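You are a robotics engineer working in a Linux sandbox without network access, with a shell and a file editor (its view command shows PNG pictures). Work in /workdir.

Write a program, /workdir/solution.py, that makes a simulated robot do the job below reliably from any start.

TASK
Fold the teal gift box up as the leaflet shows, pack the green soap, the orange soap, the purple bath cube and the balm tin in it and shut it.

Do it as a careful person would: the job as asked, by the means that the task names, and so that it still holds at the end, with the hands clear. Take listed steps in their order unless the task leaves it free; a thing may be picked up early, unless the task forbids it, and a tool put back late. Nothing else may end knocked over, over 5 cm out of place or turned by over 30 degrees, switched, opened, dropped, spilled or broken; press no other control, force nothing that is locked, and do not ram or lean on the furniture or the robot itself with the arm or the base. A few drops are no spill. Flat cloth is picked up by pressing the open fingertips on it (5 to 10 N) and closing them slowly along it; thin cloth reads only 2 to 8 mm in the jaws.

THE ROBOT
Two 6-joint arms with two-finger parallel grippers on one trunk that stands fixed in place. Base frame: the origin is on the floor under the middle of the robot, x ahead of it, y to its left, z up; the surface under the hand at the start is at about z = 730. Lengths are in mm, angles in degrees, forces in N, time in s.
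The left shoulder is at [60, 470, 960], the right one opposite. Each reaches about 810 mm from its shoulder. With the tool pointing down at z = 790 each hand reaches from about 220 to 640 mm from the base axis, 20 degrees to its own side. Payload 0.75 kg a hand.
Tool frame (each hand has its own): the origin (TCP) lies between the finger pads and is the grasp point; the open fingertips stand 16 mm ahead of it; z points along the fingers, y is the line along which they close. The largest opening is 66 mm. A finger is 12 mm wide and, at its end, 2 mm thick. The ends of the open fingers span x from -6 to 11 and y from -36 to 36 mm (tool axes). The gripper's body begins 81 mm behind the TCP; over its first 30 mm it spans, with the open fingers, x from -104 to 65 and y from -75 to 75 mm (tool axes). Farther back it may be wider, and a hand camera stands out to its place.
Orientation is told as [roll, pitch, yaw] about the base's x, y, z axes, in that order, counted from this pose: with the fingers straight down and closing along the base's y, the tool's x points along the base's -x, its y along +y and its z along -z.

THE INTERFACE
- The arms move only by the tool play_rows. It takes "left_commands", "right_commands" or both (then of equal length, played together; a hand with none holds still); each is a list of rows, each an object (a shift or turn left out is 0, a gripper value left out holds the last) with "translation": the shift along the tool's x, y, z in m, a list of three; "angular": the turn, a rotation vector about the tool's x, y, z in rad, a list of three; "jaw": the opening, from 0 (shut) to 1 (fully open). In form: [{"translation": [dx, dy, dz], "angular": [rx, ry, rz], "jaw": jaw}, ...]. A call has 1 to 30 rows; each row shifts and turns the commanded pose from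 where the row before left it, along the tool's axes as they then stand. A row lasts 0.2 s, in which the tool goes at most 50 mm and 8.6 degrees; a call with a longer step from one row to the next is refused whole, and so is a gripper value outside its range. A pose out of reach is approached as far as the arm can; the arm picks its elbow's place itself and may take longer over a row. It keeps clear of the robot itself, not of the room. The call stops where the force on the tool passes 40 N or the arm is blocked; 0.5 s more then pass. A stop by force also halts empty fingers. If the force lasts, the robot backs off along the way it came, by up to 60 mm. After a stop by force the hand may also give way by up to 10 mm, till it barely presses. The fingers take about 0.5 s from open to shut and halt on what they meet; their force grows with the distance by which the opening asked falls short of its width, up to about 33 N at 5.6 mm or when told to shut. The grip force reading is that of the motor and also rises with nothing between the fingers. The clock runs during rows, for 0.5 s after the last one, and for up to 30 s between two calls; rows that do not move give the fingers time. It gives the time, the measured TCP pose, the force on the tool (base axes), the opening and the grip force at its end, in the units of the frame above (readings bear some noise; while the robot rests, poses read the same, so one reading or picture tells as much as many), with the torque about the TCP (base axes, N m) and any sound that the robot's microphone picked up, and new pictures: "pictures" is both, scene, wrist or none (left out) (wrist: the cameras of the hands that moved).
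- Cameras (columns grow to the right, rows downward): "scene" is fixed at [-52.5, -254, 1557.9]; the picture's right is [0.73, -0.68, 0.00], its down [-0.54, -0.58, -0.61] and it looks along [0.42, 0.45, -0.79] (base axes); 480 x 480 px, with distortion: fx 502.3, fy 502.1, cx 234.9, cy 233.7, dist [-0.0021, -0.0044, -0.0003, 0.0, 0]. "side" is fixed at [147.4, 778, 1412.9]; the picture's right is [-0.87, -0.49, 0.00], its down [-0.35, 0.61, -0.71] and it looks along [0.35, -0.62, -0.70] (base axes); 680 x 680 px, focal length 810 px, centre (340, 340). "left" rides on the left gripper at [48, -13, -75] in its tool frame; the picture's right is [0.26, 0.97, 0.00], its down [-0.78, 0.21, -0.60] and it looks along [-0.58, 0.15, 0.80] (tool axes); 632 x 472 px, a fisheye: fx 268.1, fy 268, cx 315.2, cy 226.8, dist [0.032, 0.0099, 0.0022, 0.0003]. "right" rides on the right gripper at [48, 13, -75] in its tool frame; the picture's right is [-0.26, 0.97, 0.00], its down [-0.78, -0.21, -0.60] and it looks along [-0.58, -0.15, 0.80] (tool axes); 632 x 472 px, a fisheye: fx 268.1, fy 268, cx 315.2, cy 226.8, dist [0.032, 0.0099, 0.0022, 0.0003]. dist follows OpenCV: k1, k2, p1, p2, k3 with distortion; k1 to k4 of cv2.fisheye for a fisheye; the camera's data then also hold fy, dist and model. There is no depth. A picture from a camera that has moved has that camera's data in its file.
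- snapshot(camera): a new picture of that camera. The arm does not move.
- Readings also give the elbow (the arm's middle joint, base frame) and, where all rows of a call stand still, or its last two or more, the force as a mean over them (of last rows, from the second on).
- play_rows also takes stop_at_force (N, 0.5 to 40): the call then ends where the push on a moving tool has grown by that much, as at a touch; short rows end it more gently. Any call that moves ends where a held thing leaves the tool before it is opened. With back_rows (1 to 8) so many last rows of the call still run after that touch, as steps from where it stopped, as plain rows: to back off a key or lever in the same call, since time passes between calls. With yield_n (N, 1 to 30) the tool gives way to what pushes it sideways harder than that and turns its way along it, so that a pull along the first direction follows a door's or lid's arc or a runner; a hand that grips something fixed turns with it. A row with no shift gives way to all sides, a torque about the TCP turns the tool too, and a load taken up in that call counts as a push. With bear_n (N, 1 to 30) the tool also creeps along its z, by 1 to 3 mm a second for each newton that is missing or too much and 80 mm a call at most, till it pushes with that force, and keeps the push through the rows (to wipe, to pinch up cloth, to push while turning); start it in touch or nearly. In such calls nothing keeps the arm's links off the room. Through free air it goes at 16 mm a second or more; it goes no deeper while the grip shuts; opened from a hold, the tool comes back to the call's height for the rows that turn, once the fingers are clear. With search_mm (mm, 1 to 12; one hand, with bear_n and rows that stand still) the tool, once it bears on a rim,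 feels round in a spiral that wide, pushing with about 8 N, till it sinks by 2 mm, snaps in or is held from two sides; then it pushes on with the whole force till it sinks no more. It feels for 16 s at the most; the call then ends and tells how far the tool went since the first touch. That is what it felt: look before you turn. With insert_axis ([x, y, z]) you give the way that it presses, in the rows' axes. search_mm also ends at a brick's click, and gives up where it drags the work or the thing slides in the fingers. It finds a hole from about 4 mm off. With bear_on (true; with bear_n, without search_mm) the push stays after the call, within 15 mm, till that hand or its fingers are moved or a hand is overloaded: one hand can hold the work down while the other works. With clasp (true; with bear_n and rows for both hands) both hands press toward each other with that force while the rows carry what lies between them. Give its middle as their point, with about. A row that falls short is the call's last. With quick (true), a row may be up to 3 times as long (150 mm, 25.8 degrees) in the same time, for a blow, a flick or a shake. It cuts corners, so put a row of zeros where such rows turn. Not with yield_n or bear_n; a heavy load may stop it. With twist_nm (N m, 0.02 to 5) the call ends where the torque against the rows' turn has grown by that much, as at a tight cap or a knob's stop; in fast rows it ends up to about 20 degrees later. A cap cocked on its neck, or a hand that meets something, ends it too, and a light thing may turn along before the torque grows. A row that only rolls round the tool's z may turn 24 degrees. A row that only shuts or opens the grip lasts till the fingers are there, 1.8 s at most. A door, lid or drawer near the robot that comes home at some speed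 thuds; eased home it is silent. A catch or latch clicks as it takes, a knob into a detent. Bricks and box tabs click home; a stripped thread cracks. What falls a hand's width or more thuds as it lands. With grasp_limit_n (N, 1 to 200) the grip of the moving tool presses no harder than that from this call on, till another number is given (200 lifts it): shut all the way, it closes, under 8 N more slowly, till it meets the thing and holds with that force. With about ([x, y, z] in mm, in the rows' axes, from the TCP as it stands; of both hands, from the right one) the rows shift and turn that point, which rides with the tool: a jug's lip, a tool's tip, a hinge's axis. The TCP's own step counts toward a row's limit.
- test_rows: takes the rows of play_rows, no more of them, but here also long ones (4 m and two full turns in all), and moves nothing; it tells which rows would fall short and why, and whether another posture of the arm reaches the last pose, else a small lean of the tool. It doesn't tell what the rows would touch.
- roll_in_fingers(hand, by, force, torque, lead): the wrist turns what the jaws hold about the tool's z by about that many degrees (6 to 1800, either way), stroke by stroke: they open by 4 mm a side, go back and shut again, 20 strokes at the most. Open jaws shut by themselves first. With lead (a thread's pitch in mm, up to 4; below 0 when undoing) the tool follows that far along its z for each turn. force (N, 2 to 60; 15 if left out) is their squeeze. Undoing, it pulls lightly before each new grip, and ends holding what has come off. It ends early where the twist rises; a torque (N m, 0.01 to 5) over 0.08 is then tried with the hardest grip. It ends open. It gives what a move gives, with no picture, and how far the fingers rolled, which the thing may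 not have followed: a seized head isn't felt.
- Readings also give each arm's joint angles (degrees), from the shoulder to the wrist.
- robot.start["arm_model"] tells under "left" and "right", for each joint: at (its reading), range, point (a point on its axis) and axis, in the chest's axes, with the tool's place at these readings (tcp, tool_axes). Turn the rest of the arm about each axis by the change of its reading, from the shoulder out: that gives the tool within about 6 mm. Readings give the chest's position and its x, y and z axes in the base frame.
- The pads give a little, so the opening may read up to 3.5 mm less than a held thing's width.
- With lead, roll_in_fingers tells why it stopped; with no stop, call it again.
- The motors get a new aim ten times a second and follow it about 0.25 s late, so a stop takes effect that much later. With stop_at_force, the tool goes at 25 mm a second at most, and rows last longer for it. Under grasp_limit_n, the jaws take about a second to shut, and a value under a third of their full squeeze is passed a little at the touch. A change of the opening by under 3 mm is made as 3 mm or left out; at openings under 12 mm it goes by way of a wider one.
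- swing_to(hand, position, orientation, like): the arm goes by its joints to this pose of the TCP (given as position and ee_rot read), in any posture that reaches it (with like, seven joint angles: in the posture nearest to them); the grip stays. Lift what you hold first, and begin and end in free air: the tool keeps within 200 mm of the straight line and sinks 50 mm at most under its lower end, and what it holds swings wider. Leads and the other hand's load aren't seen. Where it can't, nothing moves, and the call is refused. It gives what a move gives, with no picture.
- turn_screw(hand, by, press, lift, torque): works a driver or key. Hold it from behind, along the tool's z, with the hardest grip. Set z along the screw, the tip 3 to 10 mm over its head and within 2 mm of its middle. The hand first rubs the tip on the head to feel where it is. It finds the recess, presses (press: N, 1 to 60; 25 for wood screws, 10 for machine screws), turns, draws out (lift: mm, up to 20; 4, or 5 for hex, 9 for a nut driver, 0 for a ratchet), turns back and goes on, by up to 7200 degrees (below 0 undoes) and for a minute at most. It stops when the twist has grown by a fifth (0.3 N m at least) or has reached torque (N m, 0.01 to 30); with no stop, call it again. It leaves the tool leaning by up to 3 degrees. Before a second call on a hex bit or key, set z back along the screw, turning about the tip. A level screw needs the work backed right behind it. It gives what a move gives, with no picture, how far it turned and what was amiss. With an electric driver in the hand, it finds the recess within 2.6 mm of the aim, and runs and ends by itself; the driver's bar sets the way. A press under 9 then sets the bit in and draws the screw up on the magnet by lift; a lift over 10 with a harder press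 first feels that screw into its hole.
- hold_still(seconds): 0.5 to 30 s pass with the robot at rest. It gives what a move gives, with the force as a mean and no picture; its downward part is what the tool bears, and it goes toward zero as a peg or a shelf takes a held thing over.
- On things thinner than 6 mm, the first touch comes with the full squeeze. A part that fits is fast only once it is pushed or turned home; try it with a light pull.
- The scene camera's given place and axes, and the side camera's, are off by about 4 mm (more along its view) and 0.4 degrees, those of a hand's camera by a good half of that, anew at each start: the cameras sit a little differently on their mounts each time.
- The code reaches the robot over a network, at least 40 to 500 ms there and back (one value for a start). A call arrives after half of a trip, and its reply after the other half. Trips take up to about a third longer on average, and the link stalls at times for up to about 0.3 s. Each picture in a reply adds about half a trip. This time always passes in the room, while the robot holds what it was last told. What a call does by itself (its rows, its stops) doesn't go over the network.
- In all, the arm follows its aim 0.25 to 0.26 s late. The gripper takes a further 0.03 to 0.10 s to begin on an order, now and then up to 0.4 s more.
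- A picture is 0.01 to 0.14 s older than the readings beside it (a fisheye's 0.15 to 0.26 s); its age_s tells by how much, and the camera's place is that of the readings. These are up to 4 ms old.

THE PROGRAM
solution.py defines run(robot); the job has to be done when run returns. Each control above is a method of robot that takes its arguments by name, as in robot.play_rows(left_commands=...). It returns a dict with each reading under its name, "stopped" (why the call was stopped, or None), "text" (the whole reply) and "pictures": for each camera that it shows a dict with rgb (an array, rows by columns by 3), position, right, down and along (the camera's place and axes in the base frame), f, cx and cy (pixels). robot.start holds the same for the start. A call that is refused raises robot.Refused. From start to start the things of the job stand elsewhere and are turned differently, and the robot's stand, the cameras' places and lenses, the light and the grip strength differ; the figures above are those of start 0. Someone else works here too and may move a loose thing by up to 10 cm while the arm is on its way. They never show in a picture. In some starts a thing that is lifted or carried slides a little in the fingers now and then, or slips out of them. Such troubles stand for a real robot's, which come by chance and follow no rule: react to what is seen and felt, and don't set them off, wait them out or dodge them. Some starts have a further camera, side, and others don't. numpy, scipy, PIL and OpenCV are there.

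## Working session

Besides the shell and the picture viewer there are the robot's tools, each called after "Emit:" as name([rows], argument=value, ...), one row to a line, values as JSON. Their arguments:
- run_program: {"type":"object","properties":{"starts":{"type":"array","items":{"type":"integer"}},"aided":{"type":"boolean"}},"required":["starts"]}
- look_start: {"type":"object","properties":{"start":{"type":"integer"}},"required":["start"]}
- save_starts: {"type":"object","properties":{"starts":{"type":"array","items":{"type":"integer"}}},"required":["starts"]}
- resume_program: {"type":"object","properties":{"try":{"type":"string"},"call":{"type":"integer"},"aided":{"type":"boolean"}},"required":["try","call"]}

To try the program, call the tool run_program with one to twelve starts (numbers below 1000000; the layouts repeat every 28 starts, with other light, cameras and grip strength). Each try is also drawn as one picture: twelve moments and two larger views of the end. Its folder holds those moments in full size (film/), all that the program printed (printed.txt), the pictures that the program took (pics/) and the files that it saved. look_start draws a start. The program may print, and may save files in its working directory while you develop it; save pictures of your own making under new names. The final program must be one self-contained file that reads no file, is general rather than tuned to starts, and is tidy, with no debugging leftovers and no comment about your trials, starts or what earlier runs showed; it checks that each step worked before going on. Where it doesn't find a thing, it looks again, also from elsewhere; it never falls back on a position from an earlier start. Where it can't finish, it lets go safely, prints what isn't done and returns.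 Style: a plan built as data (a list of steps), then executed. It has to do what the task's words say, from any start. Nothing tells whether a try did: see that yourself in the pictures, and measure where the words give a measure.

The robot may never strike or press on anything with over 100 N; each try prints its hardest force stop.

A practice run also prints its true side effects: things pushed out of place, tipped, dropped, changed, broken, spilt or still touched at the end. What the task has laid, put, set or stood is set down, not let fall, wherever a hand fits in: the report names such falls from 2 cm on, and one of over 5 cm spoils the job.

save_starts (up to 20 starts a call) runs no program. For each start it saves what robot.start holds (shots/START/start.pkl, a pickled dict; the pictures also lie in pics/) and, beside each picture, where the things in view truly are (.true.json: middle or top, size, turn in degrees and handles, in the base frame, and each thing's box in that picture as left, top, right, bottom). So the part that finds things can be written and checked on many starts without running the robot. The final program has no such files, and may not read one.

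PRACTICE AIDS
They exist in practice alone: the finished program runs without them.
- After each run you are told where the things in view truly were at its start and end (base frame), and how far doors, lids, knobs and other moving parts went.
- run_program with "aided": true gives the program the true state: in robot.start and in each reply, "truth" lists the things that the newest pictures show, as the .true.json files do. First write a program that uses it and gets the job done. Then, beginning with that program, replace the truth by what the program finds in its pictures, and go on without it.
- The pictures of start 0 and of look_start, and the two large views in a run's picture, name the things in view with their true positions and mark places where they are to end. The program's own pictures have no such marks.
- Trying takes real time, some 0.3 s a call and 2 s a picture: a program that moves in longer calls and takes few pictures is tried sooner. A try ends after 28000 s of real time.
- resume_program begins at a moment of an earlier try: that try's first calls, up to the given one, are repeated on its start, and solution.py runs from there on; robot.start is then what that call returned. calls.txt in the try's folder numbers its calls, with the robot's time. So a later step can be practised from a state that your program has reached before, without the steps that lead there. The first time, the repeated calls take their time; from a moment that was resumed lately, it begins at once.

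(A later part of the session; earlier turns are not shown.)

```bash
cd /workdir; cat src/f_survey.py src/g_handling.py
```

```text
CELL = 4.0
GRID = np.stack(np.meshgrid(np.arange(100, 760, CELL), np.arange(-560, 760, CELL), indexing="ij"), -1)
ITEM_HEIGHT, BOARD = 18.0, 8.0
# Length and width of each thing to be packed.
ITEMS = {"green soap": (50, 33), "orange soap": (50, 33), "purple bath cube": (36, 36), "balm tin": (37, 37)}


def from_above(view, image, z, grid=GRID):
    """An image of a view (a picture and its camera's pose), laid out on a level grid; 0 outside the picture."""
    picture, camera = view
    local = apply(inverse(camera), np.dstack([grid, np.full(grid.shape[:2], z)]))
    return sample(image, picture.pixels(local)) * picture.shows(local)


def find_blank(views):
    """Place and turn of the flat blank, and how much of its outline was seen."""
    card = np.clip(sum(from_above(view, view[0].card, TABLE) for view in views), -1, 1).astype(np.float32)
    best = (0.0, None)
    for yaw in range(-180, 180, 3):
        inside = np.zeros((151, 151), np.uint8)
        for *_, outline in PANELS.values():
            corners = np.array(outline) @ turn(Z, yaw)[:2, :2].T / CELL + 75
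            cv2.fillConvexPoly(inside, corners[:, ::-1].round().astype(np.int32), 1)
        near = cv2.dilate(inside, np.ones((15, 15), np.uint8))
        score = cv2.filter2D(card, -1, (2.0 * inside - near) / near.sum(), borderType=cv2.BORDER_CONSTANT)
        if score.max() > best[0]:
            best = (score.max(), vec(*GRID.reshape(-1, 2)[score.argmax()], yaw))
    return best


def likeness(picture, item):
    """How much each pixel has of an item's colour."""
    smooth = cv2.GaussianBlur(picture.rgb, (0, 0), 0.8)
    red, green, blue = np.moveaxis(smooth / (smooth.sum(2, keepdims=True) + 30), 2, 0)
    colour = {
        "green soap": (green - np.maximum(red, blue) + 0.01) / 0.09,
        "orange soap": np.minimum(red - green - 0.06, 2 * (green - blue)) / 0.12 * (smooth[..., 0] > 70),
        "purple bath cube": np.minimum(blue - green - 0.01, 5 * (red - green + 0.02)) / 0.09,
        "balm tin": (red - green - 3 * np.maximum(green - blue, 0) - 0.05) / 0.15,
    }[item]
    return np.clip(colour, 0, 1).astype(np.float32)


def find_item(views, item):
    """The likeliest place of an item within the arms' reach, and how clearly it stands out there."""
    total = 0
    for view in views:
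        colour = from_above(view, likeness(view[0], item), TABLE + BOARD + ITEM_HEIGHT / 2)
        contrast = cv2.GaussianBlur(colour, (0, 0), 3.0) - cv2.GaussianBlur(colour, (0, 0), 8.0)
        total = total + contrast - 0.5 * cv2.GaussianBlur(colour, (0, 0), 14.0)
    total = total * (GRID[..., 0] > 200) * (norm(GRID) < 700)
    return total.max(), GRID.reshape(-1, 2)[total.argmax()]


def map_clearance(views, box, items):
    """For each cell, the distance to the nearest thing that stands on the table."""
    distance = norm(GRID - box[:2, 3])
    bare, odd = np.zeros(GRID.shape[:2], bool), np.zeros(GRID.shape[:2], bool)
    for view in views:
        rgb = cv2.GaussianBlur(view[0].rgb, (0, 0), 1.0)
        warmth = from_above(view, (rgb[..., 0] - rgb[..., 2]) / (rgb[..., 0] + rgb[..., 2] + 10), TABLE)
        card = from_above(view, view[0].card, TABLE)
        ring = (card < -0.9) & (distance < 280)
        if ring.sum() > 200:
            wood = np.median(warmth[ring])
            usual = (warmth > 0.4 * wood) & (warmth < wood + 0.22)
            bare |= (card < -0.9) & usual | (card > 0.9) & (distance < 300)
            odd |= (card < -0.9) & ~usual
    blocked = (odd & ~bare & (GRID[..., 0] > 330)).astype(np.uint8)
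    blocked = cv2.morphologyEx(blocked, cv2.MORPH_OPEN, np.ones((5, 5), np.uint8))
    for place in items:
        blocked[norm(GRID - place) < 62] = 1
    blocked[GRID[..., 0] < 110] = 1
    return CELL * (cv2.distanceTransform(1 - blocked, cv2.DIST_L2, 5) - cv2.distanceTransform(blocked, cv2.DIST_L2, 5))
PARKED = {LEFT: tool(330, 430, 930), RIGHT: tool(310, -290, 930)}
SIDES = ("right side", "left side")
LEANS = {(flip, pitch): 14 * abs(pitch) for flip in (0, 180) for pitch in (0, 13, -13, 20, -20)}

# Where the box's middle has to lie for each kind of work: the best place, the ranges of x and y,
# and points in the box's frame where a hand needs room on the table.
STATIONS = {
    "sides": ((422, 235), (400, 448), (170, 340), [(165, 0), (-165, 0)]),
    "ears": ((352, 210), (335, 402), (185, 280), [(-55, -185), (74, -185)]),
    "front": ((342, 198), (325, 358), (175, 218), [(-50, -165), (0, -165)]),
    "wings": ((425, 175), (400, 465), (110, 260), [(160, 186), (0, 292)]),
    "packing": ((340, 115), (324, 362), (100, 190), [(-70, -70)]),
}


def over(y, z, flip, pitch=0.0, roll=0.0, opening=0.0):
    """In a crease's frame: jaws that close across the crease, the inner finger's tip at y and z."""
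    return shift(0, y, z) @ turn(X, roll) @ shift(y=opening / 2) @ turn(Y, pitch) @ turn(Z, flip) @ DOWN


def park(rig, hand, height=130.0):
    if norm(rig.goal(hand)[:3, 3] - PARKED[hand][:3, 3]) > 30:
        rig.travel(hand, PARKED[hand], height, jaw=OPEN)


def hover(rig, hand, point, height, yaw=0.0, lean=0.0):
    """Takes the hand's camera to a height over a point, or as near to it as the arm can."""
    shoulder = rig.arms[hand].chain.shoulder[:2]
    for nearer in np.arange(0, 0.6, 0.04):
        place = point + nearer * (shoulder + (330, 0) - point)
        pose = shift(*place, TABLE + height) @ turn(Z, yaw) @ tool(48, 0, 0, 0, 0, lean)
        if rig.reach(hand, [pose]):
            return rig.travel(hand, pose, height, jaw=OPEN)
    raise Failed(f"the {hand} camera can't be taken there")


def inspect(rig, y=0.0, height=165.0):
    """Measures the box from above; where it isn't found, looks again from higher up and searches more widely."""
    world = rig.world
    for higher, yaw, mm, degrees in ((0, 0, 0, 0), (40, 25, 14, 5), (80, -25, 35, 10), (80, 60, 35, 15)):
        world.loosen(mm, degrees)
        world.doubt(mm / 2, *(panel for panel in NAMES[1:] if world.spread(panel) > 2))
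        hover(rig, LEFT, apply(world.box(), (0, y, 0))[:2], height + higher, yaw)
        view = rig.look(LEFT)
        if view:
            return view
    raise Failed("the box isn't found")


def approach(rig, hand, pose, jaw, height=100.0):
    """Takes the hand to pose() and looks from there; a box that isn't as expected is searched for first."""
    rig.world.loosen(1.5, 0.5)
    rig.travel(hand, pose(), height, jaw)
    if not rig.look(hand) and hand == LEFT and not rig.arms[RIGHT].push.any():
        rig.world.loosen(6, 2)
        inspect(rig, height=max(165.0, height))
        rig.travel(hand, pose(), height, jaw)
        rig.look(hand)


def hold(rig, hand, place, press, above=42.0, height=100.0):
    """Holds the box down with the shut fingertips at a place in its frame."""
    world = rig.world
    approach(rig, hand, lambda: world.box() @ shift(z=above) @ place, OPEN, height)
    rig.stay(hand, jaw=0, hold=0, grasp_limit_n=200)
    rig.settle(hand, lambda: world.box() @ shift(z=8) @ place)
    rig.move(hand, world.box() @ place, step=4, push=-press * Z, hold=2)


def grip_card(rig, hand, force=200):
    rig.stay(hand, jaw=0, hold=0 if force > 30 else 3, grasp_limit_n=force)
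    if rig.arms[hand].width > 5:
        raise Failed("the jaws didn't shut on the card")


def pinch(rig, panel, flip, pitch=0.0):
    """Straddles a raised panel, scoops it upright and grips it; gives the grip's pose in the crease's frame."""
    world, length = rig.world, LENGTH[panel]

    def straddle():
        """The panel's free edge, the fingertips' height, and the inner fingertip's place and the opening."""
        _, out, top = polar(length, max(world.angle(panel), 12))
        low = max(3.0, top - 21 + 1.5 * (54 - length) / 2)
        foot = out * low / top
        opening = np.clip(abs(out - foot) + 14, 24, OPEN)
        return top, low, (out + foot - opening) / 2, opening

    def above():
        top, _, inner, opening = straddle()
        return world.crease(panel) @ over(inner, top + 25, flip, pitch, 0, opening)

    def around():
        _, low, inner, opening = straddle()
        return world.crease(panel) @ over(inner, low, flip, pitch, 0, opening)

    approach(rig, LEFT, above, straddle()[3])
    rig.move(LEFT, above(), jaw=straddle()[3], grasp_limit_n=200)
    rig.settle(LEFT, around, look=world.angle(panel) < 60)
    crease, angle, depth = world.crease(panel), max(world.angle(panel), 12), straddle()[0] - straddle()[1]
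    poses, jaws = [], []
    for a in [angle] * 2 + list(steps(angle, 85, 6)) if angle < 80 else []:
        _, out, top = polar(length, a)
        gap = depth * cos(a) / sin(a)
        poses.append(crease @ over(out - gap, top - depth, flip, pitch, 0, gap))
        jaws.append(max(0.0, gap - 3))
    grip = over(0, length - depth, flip, pitch)
    rig.follow(LEFT, poses + [crease @ grip] * 2, jaw=jaws + [0, 0])
    grip_card(rig, LEFT)
    return grip


def on_table(points, places):
    """Points of the box's frame as complex numbers, with the box at each of the places."""
    return (points[:, :2] @ (1, 1j)) * np.exp(1j * np.radians(places[..., 2:])) + (places[..., :2] @ (1, 1j))[..., None]


def crowding(rig, points, places):
    """By how many mm points of the box's frame come too near to other things, with the box at each of the places."""
    flat = on_table(points, places)
    cells = (np.stack([flat.real, flat.imag], -1) - GRID[0, 0]) / CELL
    room = sample(rig.clearance, cells[..., ::-1].clip(0, vec(*rig.clearance.shape[::-1]) - 1))
    room = np.where(points[:, 2] > 10, np.minimum(room, flat.real - 170), room)
    return np.maximum(0, 14 - room.min(-1))


def footprint(rig):
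    return edge_points(placed_panels(np.eye(4), rig.world.x[ANGLES]))[::6]


def better_place(rig, station):
    """Where the box should be moved for a kind of work, or None if it lies well enough."""
    best, xs, ys, needed = STATIONS[station]
    points = np.vstack([footprint(rig), [(x, y, 0) for x, y in needed]])
    places = np.array([(x, y, 0) for x in np.linspace(xs[0] + 12, xs[1] - 10, 4) for y in np.arange(ys[0] + 10, ys[1] - 5, 5)])
    crowded = crowding(rig, points, places)
    choice = (6 * crowded + norm(places[:, :2] - best)).argmin()
    now = rig.world.x[BOX]
    inside = xs[0] < now[0] < xs[1] and ys[0] < now[1] < ys[1] and abs(wrap(now[2])) < 6
    near = norm(now[:2] - places[choice, :2]) < 14 or not (station == "packing" or rig.troubled)
    return None if inside and near and crowding(rig, points, now[None])[0] < crowded[choice] + 9 else places[choice]


def strain(rig, points):
    """By how many mm points on the table, as complex numbers, lie beyond where the left hand works with ease."""
    distance = abs(points - rig.arms[LEFT].chain.shoulder[:2] @ (1, 1j))
    return np.maximum.reduce([distance - 565, 270 - distance, 262 - points.real]).clip(0)


def free_way(rig, goal, handle):
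    """Poses that take the box to a place past the other things, with its point handle well within the arm's reach."""
    start, middle = rig.world.x[BOX], 48j
    share, ways, detours = np.linspace(0, 1, 41), [], []
    first, last = (place[0] + 1j * place[1] + middle * np.exp(1j * np.radians(place[2])) for place in (start, goal))
    spin = wrap(goal[2] - start[2])
    for spin in [spin] + [spin - 360 * np.sign(spin)] * int(abs(spin) > 140):
        for timing in ((0, 1), (0.3, 1), (0, 0.7), (0.3, 0.7)):
            yaw = start[2] + np.interp(share, timing, (0, spin))
            for bow in (x + 1j * y for x in range(-120, 121, 20) for y in range(-120, 121, 30)):
                centre = first + (last - first) * share + bow * np.minimum(1, 1.3 * sin(180 * share))
                centre = centre - middle * np.exp(1j * np.radians(yaw))
                ways.append(np.stack([centre.real, centre.imag, yaw], 1))
                detours.append(abs(bow) + 10 * (timing != (0, 1)))
    ways = np.array(ways)
    crowded = crowding(rig, footprint(rig), ways[:, ::2])
    strained = strain(rig, on_table(handle[None], ways)).max((1, 2))
    way = ways[(crowded.max(1) + 2 * crowded.mean(1) + strained + 0.03 * np.array(detours)).argmin()]
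    progress = np.r_[0, np.cumsum(norm(np.diff(way, axis=0) * (1, 1, 3)) + 1e-6)]
    return [lying(*(np.interp(done, progress, part) for part in way.T)) for done in steps(0, progress[-1], 12)]


def carry(rig, goal):
    """Takes the box by a raised side and slides it toward a place."""
    world = rig.world
    side = SIDES[0] if world.angle(SIDES[0]) > 60 else max(SIDES, key=world.angle)
    crease, before = CREASE[INDEX[side]], world.angle(side)
    way = [world.box()] + free_way(rig, goal, crease[:3, 3])

    def merit(lean):
        poses = [way[0] @ crease @ over(40 * cos(before), 3, *lean)] + [pose @ crease @ over(0, 33, *lean) for pose in way]
        found = rig.reach(LEFT, poses)
        return len(found) - 0.01 * LEANS[lean] + 0.03 * min([*map(rig.arms[LEFT].chain.margin, found), 20])

    grip = crease @ pinch(rig, side, *max(LEANS, key=merit))
    way = [shift(z=1.5) @ pose @ grip for pose in free_way(rig, goal, crease[:3, 3])]
    rig.play(LEFT, rig.reach(LEFT, way, rig.arms[LEFT].aim), hold=1)
    world.put(rig.tip(LEFT) @ inverse(grip), 7, 3)
    world.expect(side, max(before, 48), 8 if before < 70 else 2)
    rig.release(LEFT, OPEN if before < 70 else 26)
    rig.withdraw(LEFT)


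def make_room(rig, station, y=0.0):
    """Brings the box to where a kind of work can be done, unless it is there."""
    for _ in range(4):
        goal, rig.troubled = better_place(rig, station), False
        if goal is None:
            return
        carry(rig, goal)
        inspect(rig, y)
    raise Failed("the box doesn't stay where it is put")


def slide(rig, move):
    """Drags the flat blank along with the fingertips pressed on it."""
    world, place = rig.world, tool(0, 45, CARD / 2, -rig.world.x[2])
    hold(rig, LEFT, place, 9)
    rig.move(LEFT, shift(*move) @ rig.goal(LEFT), step=12, push=-9 * Z, hold=1)
    world.put(rig.tip(LEFT) @ inverse(place), 9, 3)
    rig.withdraw(LEFT)


def survey(rig):
    """Finds the blank, learns the left arm's errors from it and maps what else stands on the table."""
    world = rig.world
    for hand in HANDS:
        park(rig, hand, 200)
    views = rig.fixed_views()
    seen, place = find_blank(views)
    if seen < 0.6:
        hover(rig, LEFT, vec(400, 220), 270)
        seen, place = find_blank(views + [rig.view(LEFT)])
    if seen < 0.5:
        raise Failed("the blank isn't found")
    world.put(lying(*place), 0, 0)
    items = [find_item(views, item)[1] for item in ITEMS]
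    for offset, height, yaw, lean in (((0, 40), 170, 0, 0), ((-20, 0), 120, 80, 15), ((20, 90), 120, -80, -15)):
        hover(rig, LEFT, apply(world.box(), (*offset, 0))[:2], height, yaw, lean)
        views.append(rig.look(LEFT) or inspect(rig))
    rig.clearance = map_clearance(views, world.box(), items)


def acquaint_right(rig):
    """Learns the right arm's errors from a few looks at the box."""
    park(rig, LEFT)
    for place in (tool(0, -260, 170, 90, -10, -20), tool(-60, -250, 120, 45, -10, -25), tool(-40, -220, 100, 0, -15, -25)):
        rig.travel(RIGHT, rig.world.box() @ place, 150, jaw=OPEN)
        rig.look(RIGHT)
```

```bash
cd /workdir; cat src/h_folding.py
```

```text
LIFTED = 17.0  # From this angle on a finger gets behind a panel.
FRONT = ("front wall", "wall top", "inner wall")


def spring_back(angle):
    """Where a crease comes to rest after it has been held at an angle."""
    return 0.59 * angle - 2


def lever_stance(rig, panel, overbend=None):
    """How the jaws take a panel for levering: its crease, the free edge, the inner tip's distance, the opening and the rolls."""
    world, length = rig.world, LENGTH[panel]
    crease, angle = world.crease(panel), world.angle(panel)
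    if panel == "inner wall":
        crease, angle = world.box() @ CREASE[INDEX[panel]], angle + 1.1 * world.angle("wall top")
    _, out, top = polar(length, np.clip(angle, 0, 90))
    play = 4.5 if top < 2 else 6.0
    back = min(OPEN - out - play, 10 if top < 2 else 30)
    rolls = np.arange(15, 37.0 if angle > 35 else 47.0)
    reached = 90 + rolls + np.degrees(np.arcsin(back * cos(rolls) / length))
    roll = rolls[np.abs(reached - (overbend or 180)).argmin()]
    return crease, top, back, back + out + play, np.clip(0.6 * top - 2.7, -1.5, 2.5), roll


def lever_poses(rig, panel, flip, pitch, overbend=None):
    crease, _, back, opening, _, roll = lever_stance(rig, panel, overbend)
    return [crease @ over(-back, CARD / 2, flip, pitch, r, opening) for r in np.linspace(0, roll, 5)]


def lever(rig, panel, overbend=None):
    """Raises a panel with one fingertip planted inside its crease and the other behind its free edge.

    The jaws roll over the planted tip. Given an angle to overbend to, they then shut on the panel.
    """
    world, length = rig.world, LENGTH[panel]
    flip, pitch = rig.easiest(LEFT, LEANS, lambda lean: lever_poses(rig, panel, *lean, overbend))

    def hovering(height):
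        crease, top, back, opening, tilt, _ = lever_stance(rig, panel, overbend)
        return crease @ over(-back, 6 if height is None else top + height, flip, pitch, tilt, opening)

    approach(rig, LEFT, lambda: hovering(25), lever_stance(rig, panel)[3])
    rig.move(LEFT, hovering(25), jaw=lever_stance(rig, panel)[3], grasp_limit_n=200)
    rig.settle(LEFT, lambda: hovering(None), look=True)
    crease, top, back, opening, tilt, roll = lever_stance(rig, panel, overbend)
    flat, inner = top < 2, 1 if flip else -1

    def planted(width, r, z=CARD / 2):
        return crease @ over(-back, z, flip, pitch, r, width)

    landing = dict(push=-14 * Z, finger=0 if flat else inner * opening / 2)
    rig.move(LEFT, planted(opening, tilt), step=2, hold=1, jaw=opening, **landing)
    if flat:
        rig.stay(LEFT, jaw=length + back - 4, hold=0, grasp_limit_n=18, **landing)
    rolls = np.r_[tilt, steps(tilt, roll, 4)]
    contact = max(top - opening * sin(tilt), 1) + back * sin(rolls)
    gaps = np.maximum(np.sqrt((length ** 2 - contact ** 2).clip(0)) + back * cos(rolls), back / cos(roll) + 5)
    world.loosen(7, 2.5)
    world.expect(panel, max(world.angle(panel), 12) + 8, 14)
    rig.follow(LEFT, list(map(planted, gaps, rolls)), jaw=gaps - (12 if top < 15 else 3),
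               push=-14 * Z, finger=inner * gaps[-1] / 2, grasp_limit_n=8)
    width = gaps[-1]
    if overbend and contact[-1] > 0.72 * length:
        wedge = 90 - roll - np.degrees(np.arcsin(back * cos(roll) / length))
        widths = steps(width, back * sin(wedge) / sin(wedge + roll) + CARD, 4)
        width = widths[-1]
        world.expect(panel, spring_back(180 - wedge), 8)
        rig.follow(LEFT, [planted(w, roll) for w in widths], jaw=np.r_[widths[:-1], 0],
                   push=-12 * Z, finger=inner * width / 2, grasp_limit_n=20, hold=2)
        rig.wait(5)
    widths = steps(width, OPEN, 14)
    easing = [planted(w, roll - 10 * (k + 1) / len(widths), 6) for k, w in enumerate(widths)]
    rig.follow(LEFT, [planted(width, roll, 3), planted(width, roll, 5)] + easing, jaw=[None, None, *widths], grasp_limit_n=200)
    rig.release(LEFT, OPEN)
    rig.move(LEFT, crease @ over(-back - 5, length + 20, flip, pitch, roll / 2, OPEN))


def bend(rig, panel, angle):
    """Pinches a raised panel and holds it overbent for a while."""
    world = rig.world
    flip, pitch = rig.easiest(LEFT, LEANS, lambda lean: [
        world.crease(panel) @ pose for pose in [over(30, 5, *lean)] +
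        [turn(X, a) @ over(0, 32, *lean) for a in np.linspace(0, angle - 90, 6)]])
    before = world.angle(panel)
    grip, crease = pinch(rig, panel, flip, pitch), world.crease(panel)
    world.loosen(7, 2.5)
    world.expect(panel, max(before, spring_back(angle)), 10)
    rig.follow(LEFT, [crease @ turn(X, a) @ grip for a in steps(0, angle - 90, 5)], push=-2 * Z, hold=1)
    rig.wait(5)
    rig.follow(LEFT, [crease @ turn(X, a) @ grip for a in steps(angle - 90, 2, 8)])
    rig.release(LEFT, 24 if angle > 130 else OPEN)
    rig.withdraw(LEFT)


def lift_a_side(rig):
    """Levers up a side, so that the blank can be taken by it; if none is well placed, slides the blank first."""
    now = rig.world.x[BOX]
    moves = vec(*product(range(-100, 101, 20), range(-100, 101, 20), [0]))
    bother = sum(crowding(rig, footprint(rig), now + share * moves) for share in (0.5, 1)) / 4
    costs = []
    for side in SIDES:
        points = apply(CREASE[INDEX[side]], [(0, LENGTH[side], 0), (0, -150, 0)])
        costs.append(strain(rig, on_table(points, now + moves)).max(1) + 0.5 * crowding(rig, points[:1], now + moves) + bother
                     + 0.05 * norm(moves) + 6 * moves.any(1) - 0.3 * rig.world.angle(side))
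    side, choice = np.unravel_index(np.argmin(costs), np.shape(costs))
    if moves[choice].any():
        slide(rig, moves[choice])
    else:
        lever(rig, SIDES[side])
    inspect(rig)


def stand_up(rig, panel, rest, station):
    """One stroke toward leaving a panel standing at about the angle rest."""
    y = 0.8 * min(CREASE[INDEX[panel]][1, 3], 170)
    make_room(rig, station, y)
    angle, needed = rig.world.angle(panel), (rest + 2) / 0.59
    if angle < LIFTED:
        lever(rig, panel)
    elif angle < 68:
        bend(rig, panel, min(needed, 147))
    else:
        lever(rig, panel, needed + 4)
    inspect(rig, y)


def turn_ear(rig, ear):
    """Pinches an ear from above and swings it in, well past square."""
    world, side, hinge = rig.world, PANELS[ear][0], CREASE[INDEX[ear]]
    right, back = np.sign(hinge[:2, 3])

    def at(angle, depth=20.0, level=True):
        grip = frame([right * back * Y, -back * Z, -right * X], (right * (143.5 - depth), back * 90.2, 0))
        pose, foot = world.panels()[INDEX[side]] @ turn(hinge[:3, 0], angle, hinge[:3, 3]) @ grip, world.crease(side)
        tilted = turn(foot[:3, 0], 84 - world.angle(side), foot[:3, 3]) @ pose
        return tilted if level else frame(tilted[:3, :3].T, pose[:3, 3])

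    approach(rig, LEFT, lambda: at(world.angle(ear), -25, False), 26)
    start = world.angle(ear)
    rig.move(LEFT, at(start, -5, False))
    rig.settle(LEFT, lambda: at(start, level=False))
    grip_card(rig, LEFT)
    world.expect(ear, 75, 25)
    world.doubt(3, side)
    world.loosen(2.5, 1.5)
    rig.follow(LEFT, [at(a) for a in steps(start, 152, 7)], hold=1)
    rig.wait(5)
    rig.follow(LEFT, [at(a) for a in steps(152, 88, 8)])
    rig.release(LEFT, 22)
    rig.move(LEFT, at(88, -30))
    world.expect(ear, 86, 12)


def turn_ears(rig, ears, x):
    """Swings ears in while the right hand holds the blank down by its inner wall, at x."""
    world = rig.world
    make_room(rig, "ears")
    if world.looks[RIGHT] < 3:
        acquaint_right(rig)
    places = {lean: tool(x, -161, CARD / 2, 0, -9 * (lean > 25), -lean) for lean in range(21, 52, 5)}
    lean = rig.easiest(RIGHT, {lean: 4 * abs(lean - 31) for lean in places},
                       lambda lean: [shift(z=z) @ world.box() @ places[lean] for z in (42, 0)])
    hold(rig, RIGHT, places[lean], 13, height=70)
    for ear in ears:
        if world.angle(ear) < 76:
            turn_ear(rig, ear)
    inspect(rig)
    rig.withdraw(RIGHT, height=70)


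def at_front(rig, u, z, roll, lean=4.0, opening=0.0):
    """The right hand at the front wall, rolled toward its shoulder; its outer fingertip is u inside the crease, z over it."""
    return rig.world.box() @ tool(-25, u - 59.6, z, 0, lean, -roll) @ shift(y=opening / 2)


def hold_base(rig):
    hold(rig, LEFT, tool(0, 25, CARD / 2, 90, 0, 26), 11, above=75, height=120)


def start_front(rig):
    """Lifts the front wall part way by the inner wall, while the left hand holds the base."""
    world = rig.world

    def at(angle, out=33.0):
        slope = 55 + 0.12 * angle
        _, y, z = polar(53.9, angle) + polar(4.9, angle + 3) + polar(out, slope)
        return at_front(rig, -y, z, 90 - slope, 2)

    hold_base(rig)
    start = world.angle("front wall")
    approach(rig, RIGHT, lambda: at(start, 90), 64)
    rig.move(RIGHT, at(start, 55))
    rig.settle(RIGHT, lambda: at(start))
    grip_card(rig, RIGHT)
    world.expect("front wall", 18, 9)
    world.expect("wall top", 3, 2)
    world.expect("inner wall", max(world.angle("inner wall"), 22), 9)
    world.loosen(4, 1.5)
    rig.follow(RIGHT, [at(a) for a in steps(start, 55, 7)], push=3 * Z, hold=1)
    rig.wait(4)
    rig.follow(RIGHT, [at(a) for a in steps(55, 30, 8)])
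    rig.release(RIGHT, 30)
    rig.move(RIGHT, at(30, 80), jaw=OPEN)
    rig.withdraw(LEFT, height=130)
    park(rig, RIGHT)


def curl(rig):
    """Overbends the inner wall toward the base, so that it stays about square to the front wall."""
    world = rig.world

    def at(slope, flip, least, depth=22.0):
        wall = np.interp(slope, (105, 135), (world.angle("front wall"), 2))
        _, y, z = polar(53.9, wall) + polar(4.9, wall + 8) + polar(53 - depth, slope)
        return world.crease("front wall") @ over(y, z, flip, 0, max(slope, least) - 90)

    def slope():
        return sum(map(world.angle, FRONT))

    stance = rig.easiest(LEFT, {(flip, least): 12 * least for flip in (0, 180) for least in (70, 76, 82, 88)}, lambda stance: [
        at(slope(), *stance, -20), *(at(a, *stance) for a in np.linspace(slope(), 145, 5))])
    approach(rig, LEFT, lambda: at(slope(), *stance, -20), 48, 120)
    rig.settle(LEFT, lambda: at(slope(), *stance))
    grip_card(rig, LEFT)
    there, back = steps(slope(), 145, 5), steps(145, 110, 6)
    world.expect("inner wall", 72, 12)
    world.doubt(6, "front wall")
    world.loosen(6, 2.5)
    rig.follow(LEFT, [at(a, *stance) for a in there], push=-Z, hold=1)
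    rig.wait(5)
    rig.follow(LEFT, [at(a, *stance) for a in back])
    rig.release(LEFT, 22)
    rig.follow(LEFT, line(rig.goal(LEFT), at(110, *stance, -25)))
    rig.withdraw(LEFT, height=140)


def roll_over(rig):
    """The right hand pushes the front wall up, reaches over it and draws the inner wall down against it."""
    world, inward, wide, upright = rig.world, rig.world.box()[:3, 1], 50.0, 77.0

    def upper(u, z, opening=0.0):
        roll = np.interp(z, (8, 24), (32, 44))
        return at_front(rig, u - opening * cos(roll), z - opening * sin(roll), roll, 4, opening)

    def ridge(angle):
        return -58 * cos(angle), 58 * sin(angle)

    def outside(z, angle):
        return -z * cos(angle) / sin(angle) - CARD / 2

    def drawing(slope):
        """The outer finger rests on the front wall and the upper one on the inner wall, which is at this slope."""
        angle, out = np.interp(slope, (-60, -10), (86, upright)), np.interp(slope, (-70, -30, 0, 30), (31, 32, 35, 42))
        roll, lean = np.interp(slope, (-70, -30, 0), (20, 34, 44)), np.interp(slope, (-70, 0), (-20, 4))
        u, z = ridge(angle) + (polar(out, slope) + polar(2, slope + 90))[1:]
        low = 25.0
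        for _ in range(4):
            opening = (u - outside(low, angle)) / cos(roll)
            low = z - opening * sin(roll)
        return at_front(rig, outside(low, angle), low, roll, lean, opening), opening

    hold_base(rig)
    approach(rig, RIGHT, lambda: upper(-110, 70), OPEN, 110)
    rig.stay(RIGHT, jaw=0, hold=0, grasp_limit_n=200)
    start = min(world.angle("front wall"), upright - 10)
    u, low = ridge(start)[0], max(ridge(start)[1] - 12, 8)
    rig.move(RIGHT, upper(u - 40, low + 20))
    rig.settle(RIGHT, lambda: upper(u - 22, low))
    for panel, angle, spread in zip(FRONT, (60, 15, 85), (25, 12, 20)):
        world.expect(panel, angle, spread)
    angles = steps(start, upright - 5, 4)
    widths = [np.clip(1.6 * (a - 38), 0, wide) * (a > 45.5) for a in angles]
    rig.move(RIGHT, upper(u - 4, low), step=6)
    rig.follow(RIGHT, [upper(ridge(a)[0] - 1, max(low, ridge(a)[1] - 10), w) for a, w in zip(angles, widths)],
               jaw=widths, push=inward)
    rig.follow(RIGHT, [upper(u, z, wide) for u, z in ((-19, 52), (-19, 60), (-19, 68), (-14, 75), (-6, 80), (3, 83))],
               jaw=wide, hold=1)
    rig.move(RIGHT, at_front(rig, outside(46, upright), 46, 44, 4, wide), step=5, push=inward, hold=1)
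    for slopes in np.array_split(steps(30, -68, 5), 4):
        poses, widths = zip(*map(drawing, slopes))
        rig.follow(RIGHT, poses, jaw=widths, push=-2 * Z, hold=1)
    rig.stay(RIGHT, jaw=0, hold=2)
    rig.withdraw(LEFT)
    if not 3 < rig.arms[RIGHT].width < 10:
        raise Failed("the inner wall wasn't caught")
    pull = np.clip(world.x[1] - 150, 0, 70)
    while pull > 0 and crowding(rig, vec(*[(x, -60 - pull, 0) for x in range(-90, 91, 30)]), world.x[None, BOX])[0] > 8:
        pull -= 5
    rig.move(RIGHT, shift(*-pull * inward) @ rig.goal(RIGHT), step=8, push=-2 * Z, hold=1)
    world.put(shift(*-pull * inward) @ world.box(), 5, 2)
    rig.move(RIGHT, clamp(rig, -20), swing=3, push=-3 * Z, hold=2)


def clamp(rig, lean, z=24.0, opening=6.0):
    """The right hand astride the rolled wall, as upright as its reach allows."""
    def at(roll):
        return at_front(rig, 2.25 - opening / 2, z, roll, lean, opening)

    return at(rig.easiest(RIGHT, {roll: 12 * roll for roll in range(3, 25, 3)}, lambda roll: [at(roll)]))


def clamp_again(rig):
    """Takes the rolled wall between the right fingers from above."""
    approach(rig, RIGHT, lambda: shift(*10 * rig.world.box()[:3, 1]) @ clamp(rig, -20, 85, 50), 50)
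    rig.settle(RIGHT, lambda: shift(*14 * rig.world.box()[:3, 1]) @ clamp(rig, -20, 24, 50))
    rig.move(RIGHT, clamp(rig, -20), step=5, jaw=0, hold=3)


def press_tabs(rig):
    """With the inner wall held in lightly, one left fingertip presses the wall's top until the tabs click home."""
    world, clicks = rig.world, rig.clicks
    for panel, angle in zip(FRONT, (90, 55, 125)):
        world.expect(panel, angle, 2)
    for panel in NAMES[1:5]:
        world.expect(panel, 89, 1)
    rig.stay(RIGHT, jaw=12, hold=1)
    rig.move(RIGHT, turn(world.box()[:3, 1], -11, rig.goal(RIGHT)[:3, 3]) @ rig.goal(RIGHT), swing=3)
    rig.stay(RIGHT, jaw=0, hold=4, grasp_limit_n=5, push=-Z)
    place = tool(72, -56, 54, 90, 8, 18) @ shift(y=-34)
    world.loosen(4, 2)
    approach(rig, LEFT, lambda: world.box() @ shift(10, 30, 40) @ place, OPEN, 150)
    rig.settle(LEFT, lambda: world.box() @ shift(z=12) @ place, 2)
    for force in (8, 14, 20, 25, 28):
        rig.move(LEFT, world.box() @ place, push=-force * Z, finger=34, hold=4)
        if rig.clicks > clicks:
            break
    rig.release(RIGHT, 24)
    rig.move(LEFT, shift(z=5) @ rig.tip(LEFT), step=3)
    rig.move(LEFT, shift(0, 40, 50) @ rig.goal(LEFT))
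    rig.withdraw(RIGHT)
    world.loosen(5, 2)
    for panel, angle, spread in zip(FRONT, (75, 35, 100), (20, 12, 15)):
        world.expect(panel, *((90, 0.5) if rig.clicks else (angle, spread)))
    park(rig, RIGHT)


def fold_front(rig):
    """One stroke toward a front wall that is up, rolled over and locked."""
    wall, top, inner = map(rig.world.angle, FRONT)
    if wall + top + inner < LIFTED + 1:
        park(rig, RIGHT)
        lever(rig, "inner wall")
    elif wall > 75:
        clamp_again(rig)
        press_tabs(rig)
    else:
        make_room(rig, "front")
        if wall < 13:
            start_front(rig)
        elif top + inner < 62:
            curl(rig)
        else:
            rig.clicks = 0
            roll_over(rig)
            press_tabs(rig)
    inspect(rig, -10)


def hold_front(rig):
    """The right hand holds the box down by the top of its front wall, with its camera turned out of the left hand's way."""
    def place(yaw, lean):
        pose = tool(0, 0, 0, yaw, lean, -46)
        corners = apply(pose, list(product((-4.8, 4.8), (-2.7, 2.7), [0])))
        return shift(*vec(-70, -57, 54) - corners[corners[:, 2].argmin()] * (0, 1, 1)) @ pose

    options = {(yaw, lean): cost + 10 * lean for yaw, cost in ((167, 0), (205, 0), (90, 60), (230, 60)) for lean in (3, 10, 17)}
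    choice = rig.easiest(RIGHT, options, lambda option: [
        rig.world.box() @ shift(*way) @ place(*option) for way in ((0, 0, 42), (0, 0, 0), (0, -11, -10), (0, -48, 24))])
    hold(rig, RIGHT, place(*choice), 10)


def raise_back(rig):
    """Swings the back wall and the lid upright by a wing; they stay about half way up."""
    world = rig.world

    def at(angle, out=0.0):
        return world.box() @ turn(X, angle, 59.6 * Y) @ tool(87.3, 183, 30, 90, 0, 42 + angle / 9) @ shift(z=-out)

    make_room(rig, "packing")
    park(rig, LEFT)
    hold_front(rig)
    start = world.angle("back wall")
    approach(rig, LEFT, lambda: at(start, 50), 40, 110 + 2 * start)
    rig.settle(LEFT, lambda: at(start, 22))
    rig.move(LEFT, at(start), step=8, hold=1)
    grip_card(rig, LEFT, 12)
    world.expect("back wall", 36, 14)
    world.doubt(2, "lid", "right lid wing")
    world.loosen(3, 1.5)
    rig.follow(LEFT, [at(a) for a in steps(start, 89, 5)], hold=1)
    rig.wait(4)
    rig.follow(LEFT, [at(a) for a in steps(89, 48, 6)])
    rig.release(LEFT, 26)
    rig.move(LEFT, at(48, 55))
    rig.withdraw(RIGHT)
    inspect(rig, 70, 200)


def shut_lid(rig):
    """Pushes the lid over from behind, folds its flap under between the fingers and presses it in."""
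    world, x, span = rig.world, 58.0, 45.0

    def behind(angle):
        """The shut tips on the lid's back, with the lid at this angle from the table."""
        point = (vec(x, 59.6, 0) + polar(53.9, min(angle, 90)) + polar(np.interp(angle, (50, 80, 140), (105, 90, 67)), angle)
                 + polar(np.interp(angle, (40, 90, 140), (14, 3, 1)), angle - 90))
        return world.box() @ tool(*point, 0, 0, np.interp(angle, (90, 140), (50, 44)))

    def astride(lid, roll, opening):
        """The rear fingertip on the lid, span from its end; the jaws rolled forward from the lid's plane."""
        point = vec(x, 59.6, 53.9) + polar(LENGTH["lid"] - span, 90 + lid) + polar(CARD / 2, lid)
        return world.box() @ shift(*point) @ turn(X, lid + roll - 90) @ shift(y=-opening / 2) @ DOWN

    def folding(flap):
        """Roll and opening that put the front fingertip on the flap at this angle."""
        _, along, under = span * Y + CARD / 2 * Z + polar(27, flap) + polar(CARD / 2, flap - 90)
        return np.degrees(np.arctan2(under, along)), np.hypot(along, under)

    for hand in HANDS:
        park(rig, hand, 220 if hand == LEFT else 130)
    hold_front(rig)
    start = min(world.angle("back wall") + world.angle("lid"), 135)
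    rig.travel(LEFT, shift(*world.box()[:3, :3] @ (35 * Y + polar(14, start - 90))) @ behind(start), 220, jaw=0)
    rig.move(LEFT, behind(start), step=10)
    world.expect("back wall", 80, 20)
    world.expect("lid", 45, 25)
    world.loosen(4, 2)
    rig.follow(LEFT, [behind(a) for a in steps(start, 140, 5)], hold=1)
    widths = [14, 28, 42, 56, OPEN]
    rig.follow(LEFT, [astride(50, -4, w) for w in widths], jaw=widths, hold=1)
    rolls, widths = zip((2, OPEN), (8, OPEN), (14, OPEN), *map(folding, steps(50, 112, 8)))
    rig.follow(LEFT, [astride(50, r, w) for r, w in zip(rolls, widths)], jaw=widths, hold=1)
    holder = rig.goal(RIGHT)
    rig.follow(RIGHT, [shift(*world.box()[:3, :3] @ way) @ holder for way in ((0, 0, 1), (0, -5, 2), (0, -11, 1), (0, -11, -10))])
    roll, width = rolls[-1], widths[-1]
    rig.follow(LEFT, [astride(lid, roll, width) for lid in steps(50, 71, 3)], hold=1)
    rig.follow(LEFT, [astride(71, r, width + 12) for r in steps(roll, -4, 6)], jaw=width + 12, hold=1)
    rig.move(RIGHT, rig.goal(RIGHT) @ shift(z=-50))
    park(rig, RIGHT)
    rig.follow(LEFT, [astride(lid, -4, width + 12) for lid in steps(71, 90, 4)], hold=2)
    rig.withdraw(LEFT, height=170)
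    rig.wait(3)
    hover(rig, LEFT, apply(world.box(), (0, -40, 0))[:2], 200)
    view = rig.view(LEFT)
    opening = apply(world.box(), [(x, y, 0) for x in range(-60, 61, 4) for y in range(-40, 41, 4)])[None, :, :2]
    covered = (from_above(view, view[0].card, TABLE + 54, opening) < 0).mean() < 0.1
    for panel, angle, spread in (("back wall", 89, 3), ("lid", 85, 12), ("lid flap", 85, 4)):
        world.expect(panel, *((angle, spread) if covered else (48, 12)))
    world.loosen(8, 3)
    inspect(rig, -40, 200)
```

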